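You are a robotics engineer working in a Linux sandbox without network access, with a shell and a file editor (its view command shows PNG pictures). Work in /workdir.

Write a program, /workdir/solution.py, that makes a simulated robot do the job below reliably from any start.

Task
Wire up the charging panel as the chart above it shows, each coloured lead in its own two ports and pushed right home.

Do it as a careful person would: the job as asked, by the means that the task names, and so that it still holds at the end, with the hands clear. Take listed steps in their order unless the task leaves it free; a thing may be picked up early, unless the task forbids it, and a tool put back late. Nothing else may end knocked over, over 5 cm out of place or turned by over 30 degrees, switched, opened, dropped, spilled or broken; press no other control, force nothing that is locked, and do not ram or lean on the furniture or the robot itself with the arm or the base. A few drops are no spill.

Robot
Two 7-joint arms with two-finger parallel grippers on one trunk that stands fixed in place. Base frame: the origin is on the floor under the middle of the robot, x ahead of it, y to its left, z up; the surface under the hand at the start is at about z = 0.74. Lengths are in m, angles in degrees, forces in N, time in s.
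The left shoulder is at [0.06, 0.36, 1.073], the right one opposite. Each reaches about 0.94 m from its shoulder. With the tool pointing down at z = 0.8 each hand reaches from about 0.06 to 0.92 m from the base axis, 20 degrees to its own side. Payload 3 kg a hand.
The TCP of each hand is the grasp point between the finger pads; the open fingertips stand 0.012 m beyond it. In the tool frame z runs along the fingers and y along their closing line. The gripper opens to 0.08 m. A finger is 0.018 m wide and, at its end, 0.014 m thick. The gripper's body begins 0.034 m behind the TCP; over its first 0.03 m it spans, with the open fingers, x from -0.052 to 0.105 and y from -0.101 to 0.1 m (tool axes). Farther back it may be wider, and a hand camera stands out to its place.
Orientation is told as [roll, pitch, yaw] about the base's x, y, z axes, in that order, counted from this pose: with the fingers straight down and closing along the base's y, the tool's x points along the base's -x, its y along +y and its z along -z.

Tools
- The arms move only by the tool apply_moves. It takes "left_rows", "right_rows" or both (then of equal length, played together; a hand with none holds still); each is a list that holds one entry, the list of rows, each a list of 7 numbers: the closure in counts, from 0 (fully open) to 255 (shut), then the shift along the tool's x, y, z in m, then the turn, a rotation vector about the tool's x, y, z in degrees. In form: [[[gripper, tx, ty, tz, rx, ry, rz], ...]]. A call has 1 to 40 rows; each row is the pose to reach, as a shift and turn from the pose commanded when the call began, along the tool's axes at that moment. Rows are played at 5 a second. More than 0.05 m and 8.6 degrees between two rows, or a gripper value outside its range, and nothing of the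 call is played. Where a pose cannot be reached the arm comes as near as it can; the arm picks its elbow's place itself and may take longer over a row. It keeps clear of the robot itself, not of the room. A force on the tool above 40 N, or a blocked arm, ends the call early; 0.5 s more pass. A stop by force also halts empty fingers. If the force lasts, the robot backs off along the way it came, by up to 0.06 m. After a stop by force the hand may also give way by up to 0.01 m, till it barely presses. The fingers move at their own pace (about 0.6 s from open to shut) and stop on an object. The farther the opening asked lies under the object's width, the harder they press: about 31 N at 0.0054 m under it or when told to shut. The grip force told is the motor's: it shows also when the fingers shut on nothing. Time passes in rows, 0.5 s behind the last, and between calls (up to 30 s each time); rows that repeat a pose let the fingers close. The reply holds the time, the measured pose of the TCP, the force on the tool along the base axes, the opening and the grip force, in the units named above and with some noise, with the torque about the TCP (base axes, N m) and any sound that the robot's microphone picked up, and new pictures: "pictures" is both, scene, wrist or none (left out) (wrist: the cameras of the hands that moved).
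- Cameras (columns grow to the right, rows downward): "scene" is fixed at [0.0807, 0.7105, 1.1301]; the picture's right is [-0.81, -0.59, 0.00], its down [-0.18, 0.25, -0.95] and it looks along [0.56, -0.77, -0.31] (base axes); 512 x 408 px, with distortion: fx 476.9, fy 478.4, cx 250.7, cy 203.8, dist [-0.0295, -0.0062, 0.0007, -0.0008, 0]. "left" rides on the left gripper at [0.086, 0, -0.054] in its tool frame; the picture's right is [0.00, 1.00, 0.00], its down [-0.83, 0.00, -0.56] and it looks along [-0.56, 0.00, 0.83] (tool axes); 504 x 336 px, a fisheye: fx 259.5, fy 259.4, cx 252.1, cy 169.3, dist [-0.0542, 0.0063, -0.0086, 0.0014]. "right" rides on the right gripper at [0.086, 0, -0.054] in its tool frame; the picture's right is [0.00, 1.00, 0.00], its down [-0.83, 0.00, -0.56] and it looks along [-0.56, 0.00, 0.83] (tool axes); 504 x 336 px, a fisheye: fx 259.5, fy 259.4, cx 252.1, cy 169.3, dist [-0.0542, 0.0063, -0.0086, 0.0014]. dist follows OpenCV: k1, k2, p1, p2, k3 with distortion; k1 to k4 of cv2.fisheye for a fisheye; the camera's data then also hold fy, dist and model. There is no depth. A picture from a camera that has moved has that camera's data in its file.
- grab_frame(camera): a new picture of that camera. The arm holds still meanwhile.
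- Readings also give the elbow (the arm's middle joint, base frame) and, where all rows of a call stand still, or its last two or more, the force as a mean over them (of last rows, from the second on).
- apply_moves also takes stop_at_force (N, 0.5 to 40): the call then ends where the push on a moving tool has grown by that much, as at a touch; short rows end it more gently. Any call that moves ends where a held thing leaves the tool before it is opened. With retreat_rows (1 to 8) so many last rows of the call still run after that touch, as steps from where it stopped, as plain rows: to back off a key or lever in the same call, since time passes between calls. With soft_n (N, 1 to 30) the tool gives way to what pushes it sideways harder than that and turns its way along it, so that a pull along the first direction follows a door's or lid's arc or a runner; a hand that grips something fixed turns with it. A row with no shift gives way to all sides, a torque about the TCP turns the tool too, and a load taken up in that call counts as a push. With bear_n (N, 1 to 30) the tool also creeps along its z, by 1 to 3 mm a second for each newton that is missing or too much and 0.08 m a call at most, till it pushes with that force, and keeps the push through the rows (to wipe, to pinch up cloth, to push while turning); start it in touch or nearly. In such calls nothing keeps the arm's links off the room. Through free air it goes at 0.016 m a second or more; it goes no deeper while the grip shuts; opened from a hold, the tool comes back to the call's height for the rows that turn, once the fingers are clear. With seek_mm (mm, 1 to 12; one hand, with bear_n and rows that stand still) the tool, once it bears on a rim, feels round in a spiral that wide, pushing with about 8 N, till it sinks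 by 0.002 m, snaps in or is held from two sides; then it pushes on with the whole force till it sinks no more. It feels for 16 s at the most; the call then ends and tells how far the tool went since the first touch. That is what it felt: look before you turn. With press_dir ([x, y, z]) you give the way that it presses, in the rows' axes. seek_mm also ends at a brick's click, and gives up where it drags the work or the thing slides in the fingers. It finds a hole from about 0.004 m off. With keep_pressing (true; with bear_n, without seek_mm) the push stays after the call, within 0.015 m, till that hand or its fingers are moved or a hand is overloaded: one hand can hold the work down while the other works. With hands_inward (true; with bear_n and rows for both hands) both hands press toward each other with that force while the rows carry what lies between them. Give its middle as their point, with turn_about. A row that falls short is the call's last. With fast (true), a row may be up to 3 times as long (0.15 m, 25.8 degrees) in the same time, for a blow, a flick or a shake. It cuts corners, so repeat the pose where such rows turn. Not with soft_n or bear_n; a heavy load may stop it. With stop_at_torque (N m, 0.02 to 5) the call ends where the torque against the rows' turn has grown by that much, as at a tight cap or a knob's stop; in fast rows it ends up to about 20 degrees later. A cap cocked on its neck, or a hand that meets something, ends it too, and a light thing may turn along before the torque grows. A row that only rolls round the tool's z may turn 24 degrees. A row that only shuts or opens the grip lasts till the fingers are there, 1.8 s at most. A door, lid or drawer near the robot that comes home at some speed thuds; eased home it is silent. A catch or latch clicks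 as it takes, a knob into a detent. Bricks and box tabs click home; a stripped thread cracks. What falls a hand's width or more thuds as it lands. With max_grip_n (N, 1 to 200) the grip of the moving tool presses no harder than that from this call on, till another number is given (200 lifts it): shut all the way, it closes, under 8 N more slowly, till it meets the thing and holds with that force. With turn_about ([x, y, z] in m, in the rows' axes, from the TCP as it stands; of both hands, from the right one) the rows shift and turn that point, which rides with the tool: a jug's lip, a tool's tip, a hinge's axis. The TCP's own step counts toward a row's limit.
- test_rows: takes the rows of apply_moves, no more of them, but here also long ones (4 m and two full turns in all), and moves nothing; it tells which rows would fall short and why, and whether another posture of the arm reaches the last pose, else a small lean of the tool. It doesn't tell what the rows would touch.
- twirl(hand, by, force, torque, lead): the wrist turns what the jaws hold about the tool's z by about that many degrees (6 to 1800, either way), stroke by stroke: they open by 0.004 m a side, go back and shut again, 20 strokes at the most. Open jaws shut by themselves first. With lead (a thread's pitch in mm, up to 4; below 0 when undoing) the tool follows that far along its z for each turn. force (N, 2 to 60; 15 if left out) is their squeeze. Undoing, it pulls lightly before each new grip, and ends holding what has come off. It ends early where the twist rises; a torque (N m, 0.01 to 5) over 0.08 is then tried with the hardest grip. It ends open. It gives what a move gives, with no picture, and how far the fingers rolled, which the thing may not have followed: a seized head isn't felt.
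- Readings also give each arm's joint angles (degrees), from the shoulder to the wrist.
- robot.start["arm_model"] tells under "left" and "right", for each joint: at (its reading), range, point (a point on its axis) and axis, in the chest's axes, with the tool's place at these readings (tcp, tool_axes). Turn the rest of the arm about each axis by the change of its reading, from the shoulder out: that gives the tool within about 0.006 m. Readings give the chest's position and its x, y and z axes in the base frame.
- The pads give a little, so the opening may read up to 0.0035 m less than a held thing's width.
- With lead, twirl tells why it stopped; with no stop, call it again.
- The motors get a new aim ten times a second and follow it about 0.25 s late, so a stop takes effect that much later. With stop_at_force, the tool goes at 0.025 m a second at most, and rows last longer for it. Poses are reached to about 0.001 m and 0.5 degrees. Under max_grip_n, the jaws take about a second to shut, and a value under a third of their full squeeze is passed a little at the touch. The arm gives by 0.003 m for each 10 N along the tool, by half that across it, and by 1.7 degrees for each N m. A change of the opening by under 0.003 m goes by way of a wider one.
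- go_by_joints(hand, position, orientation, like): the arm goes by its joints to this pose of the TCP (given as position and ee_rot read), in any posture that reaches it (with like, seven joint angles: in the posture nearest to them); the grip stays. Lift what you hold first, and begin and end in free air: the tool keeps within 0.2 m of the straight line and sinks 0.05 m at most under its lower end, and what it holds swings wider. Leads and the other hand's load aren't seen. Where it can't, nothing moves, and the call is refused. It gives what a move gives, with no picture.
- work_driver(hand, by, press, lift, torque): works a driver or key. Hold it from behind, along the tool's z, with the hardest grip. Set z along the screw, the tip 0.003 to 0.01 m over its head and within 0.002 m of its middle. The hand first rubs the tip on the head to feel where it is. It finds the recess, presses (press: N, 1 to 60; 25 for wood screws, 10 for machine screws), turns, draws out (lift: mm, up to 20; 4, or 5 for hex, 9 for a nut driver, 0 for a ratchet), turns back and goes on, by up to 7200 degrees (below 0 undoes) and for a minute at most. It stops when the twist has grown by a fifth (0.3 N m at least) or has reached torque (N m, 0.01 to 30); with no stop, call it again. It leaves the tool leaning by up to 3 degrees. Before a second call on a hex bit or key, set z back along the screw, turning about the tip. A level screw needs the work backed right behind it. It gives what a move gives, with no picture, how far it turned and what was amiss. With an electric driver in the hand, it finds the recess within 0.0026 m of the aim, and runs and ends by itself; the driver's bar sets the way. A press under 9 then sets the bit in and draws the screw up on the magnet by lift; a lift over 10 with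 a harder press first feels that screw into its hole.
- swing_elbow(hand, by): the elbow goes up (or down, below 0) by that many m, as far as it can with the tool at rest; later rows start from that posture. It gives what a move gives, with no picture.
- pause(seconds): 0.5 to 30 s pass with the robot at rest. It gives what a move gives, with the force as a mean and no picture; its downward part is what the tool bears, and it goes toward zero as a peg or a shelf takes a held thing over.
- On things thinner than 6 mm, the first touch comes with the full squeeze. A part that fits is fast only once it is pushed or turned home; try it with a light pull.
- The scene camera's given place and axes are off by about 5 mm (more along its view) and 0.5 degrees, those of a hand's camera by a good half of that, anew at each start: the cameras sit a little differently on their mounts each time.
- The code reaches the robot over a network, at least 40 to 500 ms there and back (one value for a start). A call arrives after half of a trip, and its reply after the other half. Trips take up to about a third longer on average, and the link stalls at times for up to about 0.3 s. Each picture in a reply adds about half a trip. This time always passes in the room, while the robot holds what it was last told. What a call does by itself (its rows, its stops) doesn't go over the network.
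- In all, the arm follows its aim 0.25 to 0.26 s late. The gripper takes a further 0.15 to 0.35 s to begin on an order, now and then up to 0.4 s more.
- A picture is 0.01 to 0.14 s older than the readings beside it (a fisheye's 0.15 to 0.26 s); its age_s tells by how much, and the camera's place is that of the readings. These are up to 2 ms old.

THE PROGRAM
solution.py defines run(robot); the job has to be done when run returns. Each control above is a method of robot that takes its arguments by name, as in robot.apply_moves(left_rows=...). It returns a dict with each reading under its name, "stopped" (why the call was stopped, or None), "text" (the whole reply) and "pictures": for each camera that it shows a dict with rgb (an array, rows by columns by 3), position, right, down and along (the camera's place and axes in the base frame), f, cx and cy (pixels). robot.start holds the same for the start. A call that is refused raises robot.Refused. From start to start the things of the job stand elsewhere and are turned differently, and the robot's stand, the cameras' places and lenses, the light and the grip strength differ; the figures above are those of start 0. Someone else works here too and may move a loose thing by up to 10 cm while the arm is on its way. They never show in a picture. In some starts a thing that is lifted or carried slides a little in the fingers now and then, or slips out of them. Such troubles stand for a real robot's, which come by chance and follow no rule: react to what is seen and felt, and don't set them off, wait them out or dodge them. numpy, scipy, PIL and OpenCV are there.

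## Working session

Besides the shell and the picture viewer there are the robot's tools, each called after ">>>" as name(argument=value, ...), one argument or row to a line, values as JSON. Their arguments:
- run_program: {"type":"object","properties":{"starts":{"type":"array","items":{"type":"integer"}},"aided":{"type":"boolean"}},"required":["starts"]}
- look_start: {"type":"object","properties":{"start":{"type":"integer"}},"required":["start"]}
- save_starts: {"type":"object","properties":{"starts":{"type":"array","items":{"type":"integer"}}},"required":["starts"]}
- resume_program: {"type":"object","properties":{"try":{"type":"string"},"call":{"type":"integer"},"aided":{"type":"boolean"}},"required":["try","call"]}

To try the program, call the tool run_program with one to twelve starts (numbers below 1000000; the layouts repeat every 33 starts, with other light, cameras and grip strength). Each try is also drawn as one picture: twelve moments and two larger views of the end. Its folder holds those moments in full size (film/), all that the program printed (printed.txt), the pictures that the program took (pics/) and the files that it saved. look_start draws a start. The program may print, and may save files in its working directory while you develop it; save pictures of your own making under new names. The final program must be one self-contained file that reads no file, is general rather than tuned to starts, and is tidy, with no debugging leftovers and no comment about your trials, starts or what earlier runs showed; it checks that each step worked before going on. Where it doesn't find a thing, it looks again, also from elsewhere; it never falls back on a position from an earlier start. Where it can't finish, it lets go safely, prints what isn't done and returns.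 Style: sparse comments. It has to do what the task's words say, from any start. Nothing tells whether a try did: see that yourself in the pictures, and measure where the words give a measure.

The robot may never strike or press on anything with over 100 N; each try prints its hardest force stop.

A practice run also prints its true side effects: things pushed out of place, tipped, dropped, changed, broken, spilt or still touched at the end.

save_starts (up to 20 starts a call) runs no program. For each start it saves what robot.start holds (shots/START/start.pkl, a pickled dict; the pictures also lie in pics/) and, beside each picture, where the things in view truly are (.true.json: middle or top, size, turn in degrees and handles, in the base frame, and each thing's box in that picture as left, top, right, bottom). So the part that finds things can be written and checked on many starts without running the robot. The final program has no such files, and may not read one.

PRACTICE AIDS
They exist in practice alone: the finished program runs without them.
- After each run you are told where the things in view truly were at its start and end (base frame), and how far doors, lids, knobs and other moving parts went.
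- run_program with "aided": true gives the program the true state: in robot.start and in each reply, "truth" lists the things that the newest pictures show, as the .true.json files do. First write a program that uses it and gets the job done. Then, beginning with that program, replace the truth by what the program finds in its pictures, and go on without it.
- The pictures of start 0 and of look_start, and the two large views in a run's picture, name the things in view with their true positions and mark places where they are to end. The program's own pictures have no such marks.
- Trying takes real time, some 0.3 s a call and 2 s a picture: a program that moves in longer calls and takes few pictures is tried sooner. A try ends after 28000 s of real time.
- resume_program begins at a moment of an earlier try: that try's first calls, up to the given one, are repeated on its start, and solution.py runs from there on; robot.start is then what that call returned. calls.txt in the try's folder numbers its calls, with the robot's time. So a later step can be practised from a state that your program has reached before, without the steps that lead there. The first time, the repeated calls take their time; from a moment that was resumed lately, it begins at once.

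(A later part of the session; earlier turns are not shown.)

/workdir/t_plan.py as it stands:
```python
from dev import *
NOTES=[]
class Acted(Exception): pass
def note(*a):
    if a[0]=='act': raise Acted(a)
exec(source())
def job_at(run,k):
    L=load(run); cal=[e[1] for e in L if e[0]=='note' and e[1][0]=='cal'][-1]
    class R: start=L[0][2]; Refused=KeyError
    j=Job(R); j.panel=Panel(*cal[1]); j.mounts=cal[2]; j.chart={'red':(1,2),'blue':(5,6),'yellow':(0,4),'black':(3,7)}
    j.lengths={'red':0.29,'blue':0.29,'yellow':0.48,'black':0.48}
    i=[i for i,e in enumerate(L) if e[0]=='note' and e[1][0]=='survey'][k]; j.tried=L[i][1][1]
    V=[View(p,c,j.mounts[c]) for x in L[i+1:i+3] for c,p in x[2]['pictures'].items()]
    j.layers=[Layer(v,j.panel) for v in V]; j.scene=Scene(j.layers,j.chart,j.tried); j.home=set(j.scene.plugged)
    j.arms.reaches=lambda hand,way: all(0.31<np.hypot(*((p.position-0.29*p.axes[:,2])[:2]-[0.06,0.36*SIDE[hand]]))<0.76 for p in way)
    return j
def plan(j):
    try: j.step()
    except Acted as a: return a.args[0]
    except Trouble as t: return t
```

>>> run_program(
  starts=[723494,742537,761579,780621,799663,818705,837747,856789,875831,894879,913922,932966],
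)

```text
start 723494: the program ran to its end; ended at 942 s after 364 calls; force stops 0; side effects: none; picture: runs/033_start723494/film.png
truly, at the start (base frame, m): red patch lead middle [0.549, -0.064, 0.743]; red banana plug middle [0.645, -0.01, 0.747], turned 98.0 degrees; red banana plug middle [0.656, -0.089, 0.747], turned 98.0 degrees; yellow patch lead middle [0.485, 0.181, 0.743]; yellow banana plug middle [0.64, 0.242, 0.747], turned 83.0 degrees; yellow banana plug middle [0.621, 0.087, 0.748], turned 83.0 degrees; blue patch lead middle [0.589, 0.097, 0.743]; blue banana plug middle [0.696, 0.126, 0.747], turned 84.0 degrees; blue banana plug middle [0.687, 0.046, 0.747], turned 84.0 degrees; black patch lead middle [0.498, -0.207, 0.743]; black banana plug middle [0.577, -0.061, 0.748], turned 124.0 degrees; black banana plug middle [0.663, -0.191, 0.747], turned 123.0 degrees; wire guard middle [0.61, 0.49, 0.783], turned 90.0 degrees; swivel hook middle [0.505, 0.495, 0.767], turned -90.0 degrees; wet cell middle [0.655, -0.452, 0.792], turned -88.0 degrees; wet cell middle [0.55, -0.452, 0.792], turned -94.0 degrees
truly, at the end (base frame, m): red patch lead middle [0.641, 0.2, 0.777]; red banana plug middle [0.743, 0.254, 0.786], turned 90.0 degrees; red banana plug middle [0.743, 0.145, 0.786], turned 90.0 degrees; yellow patch lead middle [0.629, 0.135, 0.76]; yellow banana plug middle [0.743, 0.312, 0.786], turned 90.0 degrees; yellow banana plug middle [0.743, -0.043, 0.786], turned 90.0 degrees; blue patch lead middle [0.641, -0.157, 0.78]; blue banana plug middle [0.743, -0.101, 0.786], turned 90.0 degrees; blue banana plug middle [0.743, -0.208, 0.786], turned 90.0 degrees; black patch lead middle [0.63, -0.091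, 0.759]; black banana plug middle [0.743, 0.087, 0.786], turned 91.0 degrees; black banana plug middle [0.743, -0.266, 0.786], turned 90.0 degrees; bulb middle [0.51, 0.6, 0.773], turned 90.0 degrees; wet cell middle [0.55, -0.537, 0.792], turned -87.0 degrees; lamp globe middle [0.675, 0.575, 0.774], turned 90.0 degrees; blue cell carrier middle [0.645, -0.772, 0.812], turned -90.0 degrees
A step failed and will be planned afresh: there is no plug in the port.
A step failed and will be planned afresh: there is no plug in the port.
A step failed and will be planned afresh: there is no plug in the port.
All four leads are in their ports and pushed home.

start 742537: the program ran to its end; ended at 695 s after 287 calls; force stops 0; side effects: none; picture: runs/033_start742537/film.png
truly, at the start (base frame, m): red patch lead middle [0.635, -0.104, 0.743]; red banana plug middle [0.733, -0.053, 0.747], turned 97.0 degrees; red banana plug middle [0.742, -0.132, 0.747], turned 97.0 degrees; yellow patch lead middle [0.585, 0.188, 0.743]; yellow banana plug middle [0.731, 0.265, 0.747], turned 90.0 degrees; yellow banana plug middle [0.73, 0.109, 0.747], turned 90.0 degrees; blue patch lead middle [0.642, 0.042, 0.743]; blue banana plug middle [0.748, 0.073, 0.747], turned 85.0 degrees; blue banana plug middle [0.741, -0.007, 0.747], turned 85.0 degrees; black patch lead middle [0.525, -0.281, 0.743]; black banana plug middle [0.664, -0.19, 0.747], turned 95.0 degrees; black banana plug middle [0.677, -0.345, 0.747], turned 95.0 degrees; wet cell middle [0.6, -0.503, 0.792], turned -94.0 degrees; swivel hook middle [0.555, 0.445, 0.767], turned -90.0 degrees; wire guard middle [0.66, 0.44, 0.783], turned 90.0 degrees; wet cell middle [0.705, -0.502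, 0.792], turned -88.0 degrees
truly, at the end (base frame, m): red patch lead middle [0.692, 0.149, 0.776]; red banana plug middle [0.793, 0.203, 0.786], turned 90.0 degrees; red banana plug middle [0.793, 0.094, 0.786], turned 90.0 degrees; yellow patch lead middle [0.68, 0.084, 0.759]; yellow banana plug middle [0.793, 0.261, 0.786], turned 90.0 degrees; yellow banana plug middle [0.793, -0.093, 0.786], turned 90.0 degrees; blue patch lead middle [0.692, -0.205, 0.775]; blue banana plug middle [0.793, -0.151, 0.786], turned 89.0 degrees; blue banana plug middle [0.793, -0.258, 0.786], turned 90.0 degrees; black patch lead middle [0.679, -0.14, 0.76]; black banana plug middle [0.793, 0.037, 0.786], turned 89.0 degrees; black banana plug middle [0.793, -0.316, 0.786], turned 90.0 degrees; wet cell middle [0.6, -0.587, 0.792], turned -87.0 degrees; bulb middle [0.56, 0.55, 0.773], turned 90.0 degrees; wet cell middle [0.705, -0.587, 0.792], turned 86.0 degrees; wet cell middle [0.6, -0.503, 0.792], turned -94.0 degrees
All four leads are in their ports and pushed home.

start 761579: the program ran to its end; ended at 635 s after 267 calls; force stops 0; side effects: none; picture: runs/033_start761579/film.png
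truly, at the start (base frame, m): red patch lead middle [0.567, 0.001, 0.743]; red banana plug middle [0.669, 0.044, 0.747], turned 92.0 degrees; red banana plug middle [0.672, -0.036, 0.747], turned 92.0 degrees; yellow patch lead middle [0.551, 0.325, 0.743]; yellow banana plug middle [0.712, 0.366, 0.747], turned 76.0 degrees; yellow banana plug middle [0.674, 0.214, 0.747], turned 76.0 degrees; blue patch lead middle [0.592, 0.133, 0.743]; blue banana plug middle [0.696, 0.17, 0.747], turned 88.0 degrees; blue banana plug middle [0.694, 0.09, 0.747], turned 88.0 degrees; black patch lead middle [0.522, -0.141, 0.743]; black banana plug middle [0.676, -0.08, 0.747], turned 83.0 degrees; black banana plug middle [0.658, -0.235, 0.747], turned 83.0 degrees; wet cell middle [0.6, -0.403, 0.792], turned -94.0 degrees; swivel hook middle [0.555, 0.545, 0.767], turned -90.0 degrees; wet cell middle [0.705, -0.402, 0.792], turned -88.0 degrees; wire guard middle [0.66, 0.54, 0.783], turned 90.0 degrees
truly, at the end (base frame, m): red patch lead middle [0.692, 0.249, 0.775]; red banana plug middle [0.793, 0.304, 0.786], turned 90.0 degrees; red banana plug middle [0.793, 0.194, 0.786], turned 90.0 degrees; yellow patch lead middle [0.68, 0.184, 0.76]; yellow banana plug middle [0.793, 0.361, 0.786], turned 90.0 degrees; yellow banana plug middle [0.793, 0.006, 0.786], turned 90.0 degrees; blue patch lead middle [0.696, -0.108, 0.763]; blue banana plug middle [0.793, -0.051, 0.786], turned 90.0 degrees; blue banana plug middle [0.793, -0.158, 0.786], turned 90.0 degrees; black patch lead middle [0.679, -0.041, 0.759]; black banana plug middle [0.793, 0.136, 0.786], turned 90.0 degrees; black banana plug middle [0.793, -0.216, 0.786], turned 90.0 degrees; bulb middle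 [0.56, 0.65, 0.773], turned 90.0 degrees; swivel hook middle [0.555, 0.545, 0.767], turned -90.0 degrees; lamp globe middle [0.725, 0.625, 0.774], turned 90.0 degrees; blue cell carrier middle [0.695, -0.723, 0.812], turned -90.0 degrees
All four leads are in their ports and pushed home.

start 780621: the program ran to its end; ended at 629 s after 273 calls; force stops 0; side effects: none; picture: runs/033_start780621/film.png
truly, at the start (base frame, m): red patch lead middle [0.475, -0.08, 0.744]; red banana plug middle [0.584, -0.066, 0.748], turned 77.0 degrees; red banana plug middle [0.565, -0.144, 0.747], turned 76.0 degrees; yellow patch lead middle [0.533, 0.18, 0.743]; yellow banana plug middle [0.697, 0.207, 0.747], turned 71.0 degrees; yellow banana plug middle [0.646, 0.059, 0.747], turned 71.0 degrees; blue patch lead middle [0.563, -0.035, 0.743]; blue banana plug middle [0.672, -0.018, 0.747], turned 78.0 degrees; blue banana plug middle [0.655, -0.096, 0.747], turned 78.0 degrees; black patch lead middle [0.449, -0.224, 0.743]; black banana plug middle [0.614, -0.207, 0.747], turned 68.0 degrees; black banana plug middle [0.555, -0.352, 0.747], turned 68.0 degrees; wire guard middle [0.61, 0.34, 0.783], turned 90.0 degrees; swivel hook middle [0.505, 0.345, 0.767], turned -90.0 degrees; wet cell middle [0.55, -0.602, 0.792], turned -94.0 degrees
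truly, at the end (base frame, m): red patch lead middle [0.642, 0.048, 0.776]; red banana plug middle [0.743, 0.104, 0.786], turned 91.0 degrees; red banana plug middle [0.743, -0.005, 0.786], turned 90.0 degrees; yellow patch lead middle [0.629, -0.016, 0.76]; yellow banana plug middle [0.743, 0.162, 0.786], turned 90.0 degrees; yellow banana plug middle [0.743, -0.193, 0.786], turned 90.0 degrees; blue patch lead middle [0.642, -0.305, 0.777]; blue banana plug middle [0.743, -0.251, 0.786], turned 90.0 degrees; blue banana plug middle [0.743, -0.358, 0.786], turned 90.0 degrees; black patch lead middle [0.63, -0.24, 0.759]; black banana plug middle [0.743, -0.063, 0.786], turned 90.0 degrees; black banana plug middle [0.743, -0.416, 0.786], turned 90.0 degrees; wet cell middle [0.55, -0.687, 0.792], turned -87.0 degrees; wet cell middle [0.55, -0.602, 0.792], turned -94.0 degrees; wet cell middle [0.655, -0.687, 0.792], turned 86.0 degrees; dry cell middle [0.54, 0.74, 0.765], turned -65.0 degrees
All four leads are in their ports and pushed home.

start 799663: the program ran to its end; ended at 607 s after 259 calls; force stops 0; side effects: none; picture: runs/033_start799663/film.png
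truly, at the start (base frame, m): red patch lead middle [0.574, -0.039, 0.743]; red banana plug middle [0.656, 0.035, 0.747], turned 111.0 degrees; red banana plug middle [0.684, -0.039, 0.747], turned 111.0 degrees; yellow patch lead middle [0.456, 0.147, 0.743]; yellow banana plug middle [0.579, 0.259, 0.747], turned 104.0 degrees; yellow banana plug middle [0.617, 0.107, 0.748], turned 104.0 degrees; blue patch lead middle [0.599, 0.116, 0.743]; blue banana plug middle [0.701, 0.157, 0.747], turned 90.0 degrees; blue banana plug middle [0.702, 0.077, 0.747], turned 90.0 degrees; black patch lead middle [0.495, -0.097, 0.744]; black banana plug middle [0.658, -0.118, 0.748], turned 54.0 degrees; black banana plug middle [0.569, -0.247, 0.747], turned 54.0 degrees; wire guard middle [0.61, 0.54, 0.783], turned 90.0 degrees; wet cell middle [0.655, -0.402, 0.792], turned -88.0 degrees; swivel hook middle [0.505, 0.545, 0.767], turned -90.0 degrees; wet cell middle [0.55, -0.402, 0.792], turned -94.0 degrees
truly, at the end (base frame, m): red patch lead middle [0.642, 0.25, 0.777]; red banana plug middle [0.743, 0.304, 0.786], turned 90.0 degrees; red banana plug middle [0.743, 0.195, 0.786], turned 90.0 degrees; yellow patch lead middle [0.631, 0.182, 0.76]; yellow banana plug middle [0.743, 0.362, 0.786], turned 90.0 degrees; yellow banana plug middle [0.743, 0.007, 0.786], turned 91.0 degrees; blue patch lead middle [0.642, -0.105, 0.775]; blue banana plug middle [0.743, -0.051, 0.786], turned 90.0 degrees; blue banana plug middle [0.743, -0.158, 0.786], turned 90.0 degrees; black patch lead middle [0.63, -0.041, 0.759]; black banana plug middle [0.743, 0.137, 0.786], turned 90.0 degrees; black banana plug middle [0.743, -0.216, 0.786], turned 90.0 degrees; bulb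 middle [0.51, 0.65, 0.773], turned 90.0 degrees; lamp globe middle [0.675, 0.625, 0.774], turned 90.0 degrees; blue cell carrier middle [0.645, -0.722, 0.812], turned -90.0 degrees; wire guard middle [0.61, 0.54, 0.783], turned 90.0 degrees
All four leads are in their ports and pushed home.

start 818705: the program ran to its end; ended at 654 s after 252 calls; force stops 0; side effects: none; picture: runs/033_start818705/film.png
truly, at the start (base frame, m): red patch lead middle [0.572, -0.028, 0.744]; red banana plug middle [0.681, -0.006, 0.747], turned 80.0 degrees; red banana plug middle [0.667, -0.085, 0.747], turned 80.0 degrees; yellow patch lead middle [0.568, 0.281, 0.743]; yellow banana plug middle [0.727, 0.328, 0.747], turned 78.0 degrees; yellow banana plug middle [0.695, 0.176, 0.747], turned 78.0 degrees; blue patch lead middle [0.586, 0.092, 0.743]; blue banana plug middle [0.691, 0.127, 0.747], turned 87.0 degrees; blue banana plug middle [0.687, 0.047, 0.747], turned 87.0 degrees; black patch lead middle [0.592, -0.119, 0.743]; black banana plug middle [0.751, -0.072, 0.747], turned 78.0 degrees; black banana plug middle [0.719, -0.225, 0.747], turned 78.0 degrees; wire guard middle [0.66, 0.49, 0.783], turned 90.0 degrees; swivel hook middle [0.555, 0.495, 0.767], turned -90.0 degrees
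truly, at the end (base frame, m): red patch lead middle [0.692, 0.2, 0.777]; red banana plug middle [0.793, 0.253, 0.786], turned 90.0 degrees; red banana plug middle [0.793, 0.145, 0.786], turned 90.0 degrees; yellow patch lead middle [0.68, 0.134, 0.759]; yellow banana plug middle [0.793, 0.311, 0.786], turned 90.0 degrees; yellow banana plug middle [0.793, -0.043, 0.786], turned 90.0 degrees; blue patch lead middle [0.691, -0.155, 0.776]; blue banana plug middle [0.793, -0.101, 0.786], turned 90.0 degrees; blue banana plug middle [0.793, -0.209, 0.786], turned 90.0 degrees; black patch lead middle [0.679, -0.091, 0.76]; black banana plug middle [0.793, 0.086, 0.786], turned 91.0 degrees; black banana plug middle [0.793, -0.266, 0.786], turned 90.0 degrees; bulb middle [0.56, 0.6, 0.773], turned 90.0 degrees; wet cell middle [0.6, -0.537, 0.792], turned -87.0 degrees; blue cell carrier middle [0.695, -0.773, 0.812], turned -90.0 degrees; lamp globe middle [0.725, 0.575, 0.774], turned 90.0 degrees
All four leads are in their ports and pushed home.

start 837747: the program ran to its end; ended at 599 s after 254 calls; force stops 0; side effects: none; picture: runs/033_start837747/film.png
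truly, at the start (base frame, m): red patch lead middle [0.579, -0.173, 0.743]; red banana plug middle [0.689, -0.159, 0.747], turned 76.0 degrees; red banana plug middle [0.669, -0.237, 0.747], turned 76.0 degrees; yellow patch lead middle [0.576, 0.04, 0.744]; yellow banana plug middle [0.692, 0.157, 0.747], turned 108.0 degrees; yellow banana plug middle [0.74, 0.008, 0.747], turned 106.0 degrees; blue patch lead middle [0.622, -0.06, 0.744]; blue banana plug middle [0.729, -0.035, 0.748], turned 81.0 degrees; blue banana plug middle [0.719, -0.115, 0.747], turned 83.0 degrees; black patch lead middle [0.488, -0.278, 0.743]; black banana plug middle [0.653, -0.289, 0.747], turned 58.0 degrees; black banana plug middle [0.57, -0.421, 0.747], turned 58.0 degrees
truly, at the end (base frame, m): red patch lead middle [0.691, 0.05, 0.777]; red banana plug middle [0.793, 0.103, 0.786], turned 90.0 degrees; red banana plug middle [0.793, -0.005, 0.786], turned 90.0 degrees; yellow patch lead middle [0.68, -0.016, 0.759]; yellow banana plug middle [0.793, 0.161, 0.786], turned 90.0 degrees; yellow banana plug middle [0.793, -0.193, 0.786], turned 90.0 degrees; blue patch lead middle [0.692, -0.305, 0.773]; blue banana plug middle [0.793, -0.251, 0.786], turned 90.0 degrees; blue banana plug middle [0.793, -0.359, 0.786], turned 90.0 degrees; black patch lead middle [0.679, -0.241, 0.76]; black banana plug middle [0.793, -0.063, 0.786], turned 90.0 degrees; black banana plug middle [0.793, -0.416, 0.786], turned 90.0 degrees; wet cell middle [0.6, -0.687, 0.792], turned -87.0 degrees; wet cell middle [0.6, -0.603, 0.792], turned -94.0 degrees; dry cell middle [0.59, 0.74, 0.765], turned -65.0 degrees; wet cell middle [0.705, -0.687, 0.792], turned 86.0 degrees
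All four leads are in their ports and pushed home.

start 856789: the program ran to its end; ended at 631 s after 256 calls; force stops 0; side effects: none; picture: runs/033_start856789/film.png
truly, at the start (base frame, m): red patch lead middle [0.541, -0.018, 0.743]; red banana plug middle [0.615, 0.064, 0.747], turned 117.0 degrees; red banana plug middle [0.651, -0.007, 0.747], turned 117.0 degrees; yellow patch lead middle [0.53, 0.236, 0.743]; yellow banana plug middle [0.647, 0.354, 0.747], turned 107.0 degrees; yellow banana plug middle [0.693, 0.205, 0.747], turned 107.0 degrees; blue patch lead middle [0.588, 0.083, 0.743]; blue banana plug middle [0.694, 0.122, 0.747], turned 85.0 degrees; blue banana plug middle [0.687, 0.042, 0.747], turned 85.0 degrees; black patch lead middle [0.46, -0.267, 0.743]; black banana plug middle [0.571, -0.144, 0.747], turned 110.0 degrees; black banana plug middle [0.623, -0.29, 0.747], turned 110.0 degrees; wet cell middle [0.55, -0.453, 0.792], turned -94.0 degrees
truly, at the end (base frame, m): red patch lead middle [0.642, 0.2, 0.775]; red banana plug middle [0.743, 0.254, 0.786], turned 90.0 degrees; red banana plug middle [0.743, 0.144, 0.786], turned 90.0 degrees; yellow patch lead middle [0.629, 0.136, 0.76]; yellow banana plug middle [0.743, 0.311, 0.786], turned 90.0 degrees; yellow banana plug middle [0.743, -0.043, 0.786], turned 89.0 degrees; blue patch lead middle [0.642, -0.162, 0.776]; blue banana plug middle [0.743, -0.101, 0.786], turned 89.0 degrees; blue banana plug middle [0.743, -0.208, 0.786], turned 90.0 degrees; black patch lead middle [0.629, -0.09, 0.759]; black banana plug middle [0.743, 0.086, 0.786], turned 90.0 degrees; black banana plug middle [0.743, -0.266, 0.786], turned 90.0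 degrees; bulb middle [0.51, 0.6, 0.773], turned 90.0 degrees; wet cell middle [0.55, -0.537, 0.792], turned -87.0 degrees; lamp globe middle [0.675, 0.575, 0.774], turned 90.0 degrees; blue cell carrier middle [0.645, -0.773, 0.812], turned -90.0 degrees
All four leads are in their ports and pushed home.

start 875831: the program ran to its end; ended at 590 s after 251 calls; force stops 0; side effects: none; picture: runs/033_start875831/film.png
truly, at the start (base frame, m): red patch lead middle [0.541, 0.052, 0.743]; red banana plug middle [0.647, 0.085, 0.747], turned 86.0 degrees; red banana plug middle [0.641, 0.005, 0.747], turned 86.0 degrees; yellow patch lead middle [0.585, 0.279, 0.743]; yellow banana plug middle [0.733, 0.354, 0.747], turned 89.0 degrees; yellow banana plug middle [0.729, 0.198, 0.747], turned 89.0 degrees; blue patch lead middle [0.635, 0.105, 0.743]; blue banana plug middle [0.743, 0.126, 0.747], turned 80.0 degrees; blue banana plug middle [0.729, 0.047, 0.747], turned 80.0 degrees; black patch lead middle [0.513, -0.104, 0.743]; black banana plug middle [0.673, -0.063, 0.747], turned 76.0 degrees; black banana plug middle [0.636, -0.214, 0.747], turned 76.0 degrees; wet cell middle [0.6, -0.453, 0.792], turned -94.0 degrees; wet cell middle [0.705, -0.452, 0.792], turned -88.0 degrees; wet cell middle [0.6, -0.537, 0.792], turned -87.0 degrees; swivel hook middle [0.555, 0.495, 0.767], turned -90.0 degrees
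truly, at the end (base frame, m): red patch lead middle [0.692, 0.199, 0.775]; red banana plug middle [0.793, 0.253, 0.786], turned 90.0 degrees; red banana plug middle [0.793, 0.144, 0.786], turned 91.0 degrees; yellow patch lead middle [0.68, 0.133, 0.76]; yellow banana plug middle [0.793, 0.311, 0.786], turned 90.0 degrees; yellow banana plug middle [0.793, -0.044, 0.786], turned 91.0 degrees; blue patch lead middle [0.692, -0.155, 0.775]; blue banana plug middle [0.793, -0.101, 0.786], turned 90.0 degrees; blue banana plug middle [0.793, -0.208, 0.786], turned 90.0 degrees; black patch lead middle [0.679, -0.091, 0.759]; black banana plug middle [0.793, 0.086, 0.786], turned 91.0 degrees; black banana plug middle [0.793, -0.266, 0.786], turned 90.0 degrees; bulb middle [0.56, 0.6, 0.773], turned 90.0 degrees; wet cell middle [0.6, -0.537, 0.792], turned -87.0 degrees; blue cell carrier middle [0.695, -0.773, 0.812], turned -90.0 degrees; wet cell middle [0.705, -0.537, 0.792], turned 86.0 degrees
All four leads are in their ports and pushed home.

start 894879: the program ran to its end; ended at 686 s after 306 calls; force stops 0; side effects: none; picture: runs/033_start894879/film.png
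truly, at the start (base frame, m): red patch lead middle [0.568, -0.17, 0.743]; red banana plug middle [0.658, -0.106, 0.747], turned 104.0 degrees; red banana plug middle [0.678, -0.183, 0.747], turned 104.0 degrees; yellow patch lead middle [0.449, 0.025, 0.743]; yellow banana plug middle [0.575, 0.133, 0.747], turned 102.0 degrees; yellow banana plug middle [0.608, -0.02, 0.747], turned 102.0 degrees; blue patch lead middle [0.587, -0.006, 0.743]; blue banana plug middle [0.694, 0.025, 0.747], turned 85.0 degrees; blue banana plug middle [0.686, -0.055, 0.747], turned 85.0 degrees; black patch lead middle [0.548, -0.363, 0.743]; black banana plug middle [0.692, -0.282, 0.747], turned 91.0 degrees; black banana plug middle [0.695, -0.438, 0.747], turned 91.0 degrees; wet cell middle [0.55, -0.552, 0.792], turned -94.0 degrees; wet cell middle [0.655, -0.552, 0.792], turned -88.0 degrees; wire guard middle [0.61, 0.39, 0.783], turned 90.0 degrees
truly, at the end (base frame, m): red patch lead middle [0.642, 0.1, 0.776]; red banana plug middle [0.743, 0.154, 0.786], turned 90.0 degrees; red banana plug middle [0.743, 0.045, 0.786], turned 90.0 degrees; yellow patch lead middle [0.631, 0.033, 0.76]; yellow banana plug middle [0.743, 0.212, 0.786], turned 90.0 degrees; yellow banana plug middle [0.743, -0.143, 0.786], turned 90.0 degrees; blue patch lead middle [0.642, -0.255, 0.774]; blue banana plug middle [0.743, -0.201, 0.786], turned 90.0 degrees; blue banana plug middle [0.743, -0.308, 0.786], turned 90.0 degrees; black patch lead middle [0.629, -0.19, 0.76]; black banana plug middle [0.743, -0.013, 0.786], turned 90.0 degrees; black banana plug middle [0.743, -0.366, 0.786], turned 90.0 degrees; wet cell middle [0.55, -0.637, 0.792], turned -87.0 degrees; wet cell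 middle [0.655, -0.637, 0.792], turned 86.0 degrees; wet cell middle [0.55, -0.552, 0.792], turned -94.0 degrees; dry cell middle [0.54, 0.79, 0.765], turned -65.0 degrees
A step failed and will be planned afresh: the arm cannot take the black plug to its port from here.
All four leads are in their ports and pushed home.

start 913922: the program ran to its end; ended at 683 s after 292 calls; force stops 0; side effects: none; picture: runs/033_start913922/film.png
truly, at the start (base frame, m): red patch lead middle [0.582, -0.147, 0.743]; red banana plug middle [0.66, -0.068, 0.747], turned 114.0 degrees; red banana plug middle [0.692, -0.142, 0.747], turned 114.0 degrees; yellow patch lead middle [0.559, 0.229, 0.743]; yellow banana plug middle [0.719, 0.273, 0.747], turned 77.0 degrees; yellow banana plug middle [0.683, 0.121, 0.747], turned 77.0 degrees; blue patch lead middle [0.603, 0.071, 0.743]; blue banana plug middle [0.713, 0.073, 0.747], turned 70.0 degrees; blue banana plug middle [0.686, -0.002, 0.747], turned 70.0 degrees; black patch lead middle [0.581, -0.349, 0.743]; black banana plug middle [0.663, -0.205, 0.747], turned 122.0 degrees; black banana plug middle [0.746, -0.337, 0.747], turned 122.0 degrees; wet cell middle [0.6, -0.503, 0.792], turned -94.0 degrees; swivel hook middle [0.555, 0.445, 0.767], turned -90.0 degrees; wire guard middle [0.66, 0.44, 0.783], turned 90.0 degrees; wet cell middle [0.705, -0.502, 0.792], turned -88.0 degrees
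truly, at the end (base frame, m): red patch lead middle [0.692, 0.149, 0.776]; red banana plug middle [0.793, 0.203, 0.786], turned 90.0 degrees; red banana plug middle [0.793, 0.094, 0.786], turned 91.0 degrees; yellow patch lead middle [0.68, 0.084, 0.759]; yellow banana plug middle [0.793, 0.261, 0.786], turned 90.0 degrees; yellow banana plug middle [0.793, -0.093, 0.786], turned 90.0 degrees; blue patch lead middle [0.692, -0.205, 0.774]; blue banana plug middle [0.793, -0.151, 0.786], turned 90.0 degrees; blue banana plug middle [0.793, -0.258, 0.786], turned 90.0 degrees; black patch lead middle [0.679, -0.14, 0.76]; black banana plug middle [0.793, 0.037, 0.786], turned 90.0 degrees; black banana plug middle [0.793, -0.316, 0.786], turned 90.0 degrees; wet cell middle [0.6, -0.587, 0.792], turned -87.0 degrees; bulb middle [0.56, 0.55, 0.773], turned 90.0 degrees; wet cell middle [0.6, -0.503, 0.792], turned -94.0 degrees; wet cell middle [0.705, -0.587, 0.792], turned 86.0 degrees
A step failed and will be planned afresh: there is no way to take hold of the red lead.
All four leads are in their ports and pushed home.

start 932966: the program ran to its end; ended at 658 s after 274 calls; force stops 0; side effects: none; picture: runs/033_start932966/film.png
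truly, at the start (base frame, m): red patch lead middle [0.63, -0.017, 0.743]; red banana plug middle [0.727, 0.036, 0.747], turned 97.0 degrees; red banana plug middle [0.737, -0.044, 0.747], turned 97.0 degrees; yellow patch lead middle [0.539, 0.243, 0.743]; yellow banana plug middle [0.659, 0.356, 0.747], turned 105.0 degrees; yellow banana plug middle [0.7, 0.206, 0.747], turned 105.0 degrees; blue patch lead middle [0.644, 0.11, 0.743]; blue banana plug middle [0.743, 0.159, 0.747], turned 95.0 degrees; blue banana plug middle [0.75, 0.079, 0.747], turned 95.0 degrees; black patch lead middle [0.52, -0.243, 0.743]; black banana plug middle [0.611, -0.104, 0.747], turned 119.0 degrees; black banana plug middle [0.686, -0.241, 0.747], turned 119.0 degrees; wet cell middle [0.6, -0.403, 0.792], turned -94.0 degrees; wet cell middle [0.705, -0.402, 0.792], turned -88.0 degrees; wet cell middle [0.6, -0.487, 0.792], turned -87.0 degrees; wet cell middle [0.81, -0.402, 0.792], turned 94.0 degrees
truly, at the end (base frame, m): red patch lead middle [0.692, 0.249, 0.776]; red banana plug middle [0.793, 0.303, 0.786], turned 90.0 degrees; red banana plug middle [0.793, 0.194, 0.786], turned 90.0 degrees; yellow patch lead middle [0.68, 0.184, 0.759]; yellow banana plug middle [0.793, 0.361, 0.786], turned 90.0 degrees; yellow banana plug middle [0.793, 0.006, 0.786], turned 90.0 degrees; blue patch lead middle [0.691, -0.105, 0.777]; blue banana plug middle [0.793, -0.051, 0.786], turned 90.0 degrees; blue banana plug middle [0.793, -0.158, 0.786], turned 90.0 degrees; black patch lead middle [0.679, -0.041, 0.76]; black banana plug middle [0.793, 0.136, 0.786], turned 91.0 degrees; black banana plug middle [0.793, -0.216, 0.786], turned 90.0 degrees; bulb middle [0.56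, 0.65, 0.773], turned 90.0 degrees; swivel hook middle [0.555, 0.545, 0.767], turned -90.0 degrees; blue cell carrier middle [0.695, -0.723, 0.812], turned -90.0 degrees; lamp globe middle [0.725, 0.625, 0.774], turned 90.0 degrees
All four leads are in their ports and pushed home.
```

View /workdir/runs/033_start723494/film.png

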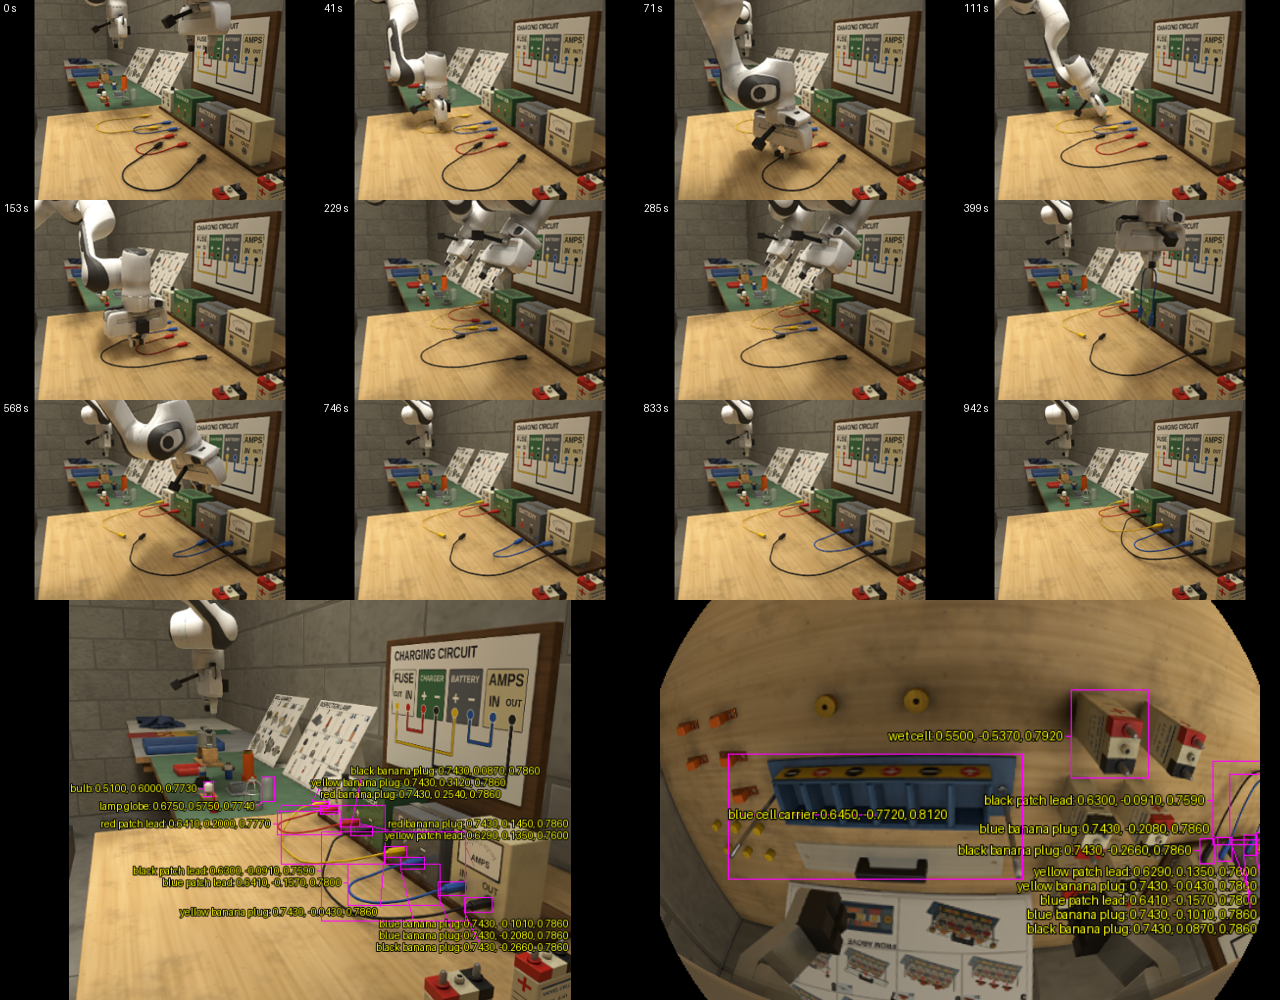

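```bash
cd /workdir && ls runs/033_start723494 && ls runs/033_start723494/pics | grep png | tr '\n' ' ' && echo && cat runs/033_start723494/printed.txt && head -c 1500 runs/033_start723494/calls.txt && cat t_pics.py
```

```text
calls.txt
film
film.png
pics
printed.txt
solution.py
000_left.png 000_right.png 000_scene.png 001_left.png 001_right.png 002_left.png 002_right.png 004_left.png 004_right.png 005_left.png 005_right.png 007_left.png 007_right.png 008_left.png 008_right.png 010_left.png 010_right.png 022_left.png 022_right.png 024_left.png 024_right.png 030_right.png 046_left.png 046_right.png 048_left.png 048_right.png 053_left.png 054_left.png 074_left.png 074_right.png 075_left.png 075_right.png 081_left.png 095_left.png 095_right.png 096_left.png 096_right.png 101_left.png 102_left.png 118_left.png 118_right.png 119_left.png 119_right.png 124_left.png 126_left.png 143_left.png 143_right.png 144_left.png 144_right.png 150_left.png 163_left.png 163_right.png 165_left.png 165_right.png 169_right.png 170_right.png 186_left.png 186_right.png 187_left.png 187_right.png 192_right.png 204_left.png 204_right.png 205_left.png 205_right.png 210_right.png 211_right.png 226_left.png 226_right.png 227_left.png 227_right.png 232_right.png 233_right.png 249_left.png 249_right.png 250_left.png 250_right.png 261_left.png 261_right.png 262_left.png 262_right.png 267_right.png 268_right.png 284_left.png 284_right.png 285_left.png 285_right.png 296_left.png 296_right.png 297_left.png 297_right.png 301_right.png 302_right.png 317_left.png 317_right.png 318_left.png 318_right.png 329_left.png 329_right.png 330_left.png 330_right.png 336_right.png 347_left.png 347_right.png 348_left.png 348_right.png 353_right.png 354_right.png 368_left.png 368_right.png 369_left.png 369_right.png 374_left.png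 375_left.png 390_left.png 390_right.png 391_left.png 391_right.png 396_left.png 397_left.png 411_left.png 411_right.png 412_left.png 412_right.png 415_left.png 415_right.png 416_left.png 416_right.png 
A step failed and will be planned afresh: there is no plug in the port.
A step failed and will be planned afresh: there is no plug in the port.
A step failed and will be planned afresh: there is no plug in the port.
All four leads are in their ports and pushed home.
1 2.2 s apply_moves
2 6.4 s apply_moves
3 9.0 s apply_moves
4 11.7 s apply_moves
5 16.1 s apply_moves
6 18.7 s apply_moves
7 21.0 s apply_moves
8 28.1 s apply_moves
9 32.6 s apply_moves
10 35.0 s apply_moves
11 38.3 s apply_moves
12 39.5 s apply_moves
13 40.8 s apply_moves
14 42.1 s apply_moves
15 43.8 s apply_moves
16 48.1 s apply_moves
17 50.4 s apply_moves
18 57.8 s apply_moves
19 58.1 s test_rows
20 58.4 s test_rows
21 62.5 s apply_moves
22 64.7 s apply_moves
23 66.4 s apply_moves
24 68.0 s apply_moves
25 69.7 s apply_moves
26 71.0 s apply_moves
27 73.0 s apply_moves
28 76.7 s apply_moves
29 78.9 s apply_moves
30 80.4 s apply_moves
31 82.1 s apply_moves
32 83.4 s apply_moves
33 85.1 s apply_moves
34 89.1 s apply_moves
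35 91.4 s apply_moves
36 98.1 s apply_moves
37 98.3 s test_rows
38 101.3 s apply_moves
39 102.8 s apply_moves
40 104.5 s apply_moves
41 106.1 s apply_moves
42 107.7 s apply_moves
43 109.4 s apply_moves
44 110.7 s apply_moves
45 112.4 s apply_moves
46 112.6 s test_rows
47 114.9 s apply_moves
48 116.6 s apply_moves
49 117.7 s apply_moves
50 122.9 s apply_moves
51 124.6 s apply_moves
52 127.0 s apply_moves
53 128.3 s apply_moves
54 130.5 s apply_moves
55 135.6 s apply_moves
56 137.9 s apply_moves
57 145.2 s apply_moves
58 145.5 s test_rows
59 149.9 s apply_moves
60 151.5 s apply_moves
61 153.2 s apply_moves
62 154.8 s apply_moves
63 156.5 s apply_moves
64 158.4 s apply_moves
65 165.7 s apply_moves
66 170.8 s apply_moves
67 172.3 s apply_moves
68 174.0 s apply_m"""surveys of a try that has no log, rebuilt from its pictures"""
from t_plan import *
from t_show import top
def pictures(run):
    out=[]
    for f in sorted(glob.glob(f'runs/{run}/pics/*.png')):
        k,c=f.split('/')[-1][:-4].split('_')
        if c=='scene' or not k.isdigit(): continue
        p=json.load(open(f[:-4]+'.json')); p['rgb']=cv2.imread(f)[...,::-1].copy(); out.append((int(k),c,p))
    return out
def calibrated(run):
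    P=pictures(run)[2:]
    class R: start={}; Refused=KeyError
    j=Job(R); V=[View(p,c,np.zeros(6)) for k,c,p in P[:8]]
    _,j.panel=search_panel(V[:2]); j.calibrate(V[:2],0.012); j.calibrate(V[:4],0.012); j.calibrate(V,0.012); j.calibrate(V,0.004)
    j.panel,j.mounts=adjust(j.sightings,j.panel,j.mounts,0.74)
    return j,P[8:]
def groups(j,P):
    i=0
    while i<len(P):
        h=j.panel.local(np.array(P[i][2]['position']))[2]
        if 0.27<h<0.39 and i+3<len(P) and len({c for _,c,_ in P[i:i+2]})==2 and P[i][2]['along'][2]<-0.7:
            yield 'survey',P[i:i+4]; i+=4
        else: yield 'close',P[i:i+1]; i+=1
if __name__=='__main__':
    j,P=calibrated(sys.argv[1]); print(j.panel.middle)
    ims=[];lab=[];s=''
    for kind,g in groups(j,P):
        s+=f' {kind[0]}{g[0][0]}'
        if kind=='survey':
            ims.append(top(j.panel,[View(p,c,j.mounts[c]) for _,c,p in g],0.0018)); lab.append(f'pic {g[0][0]}')
    print(s); a,b=int(sys.argv[2]),int(sys.argv[3])
    mont(ims[a:b],'v/m.png',3,1,lab[a:b])
```

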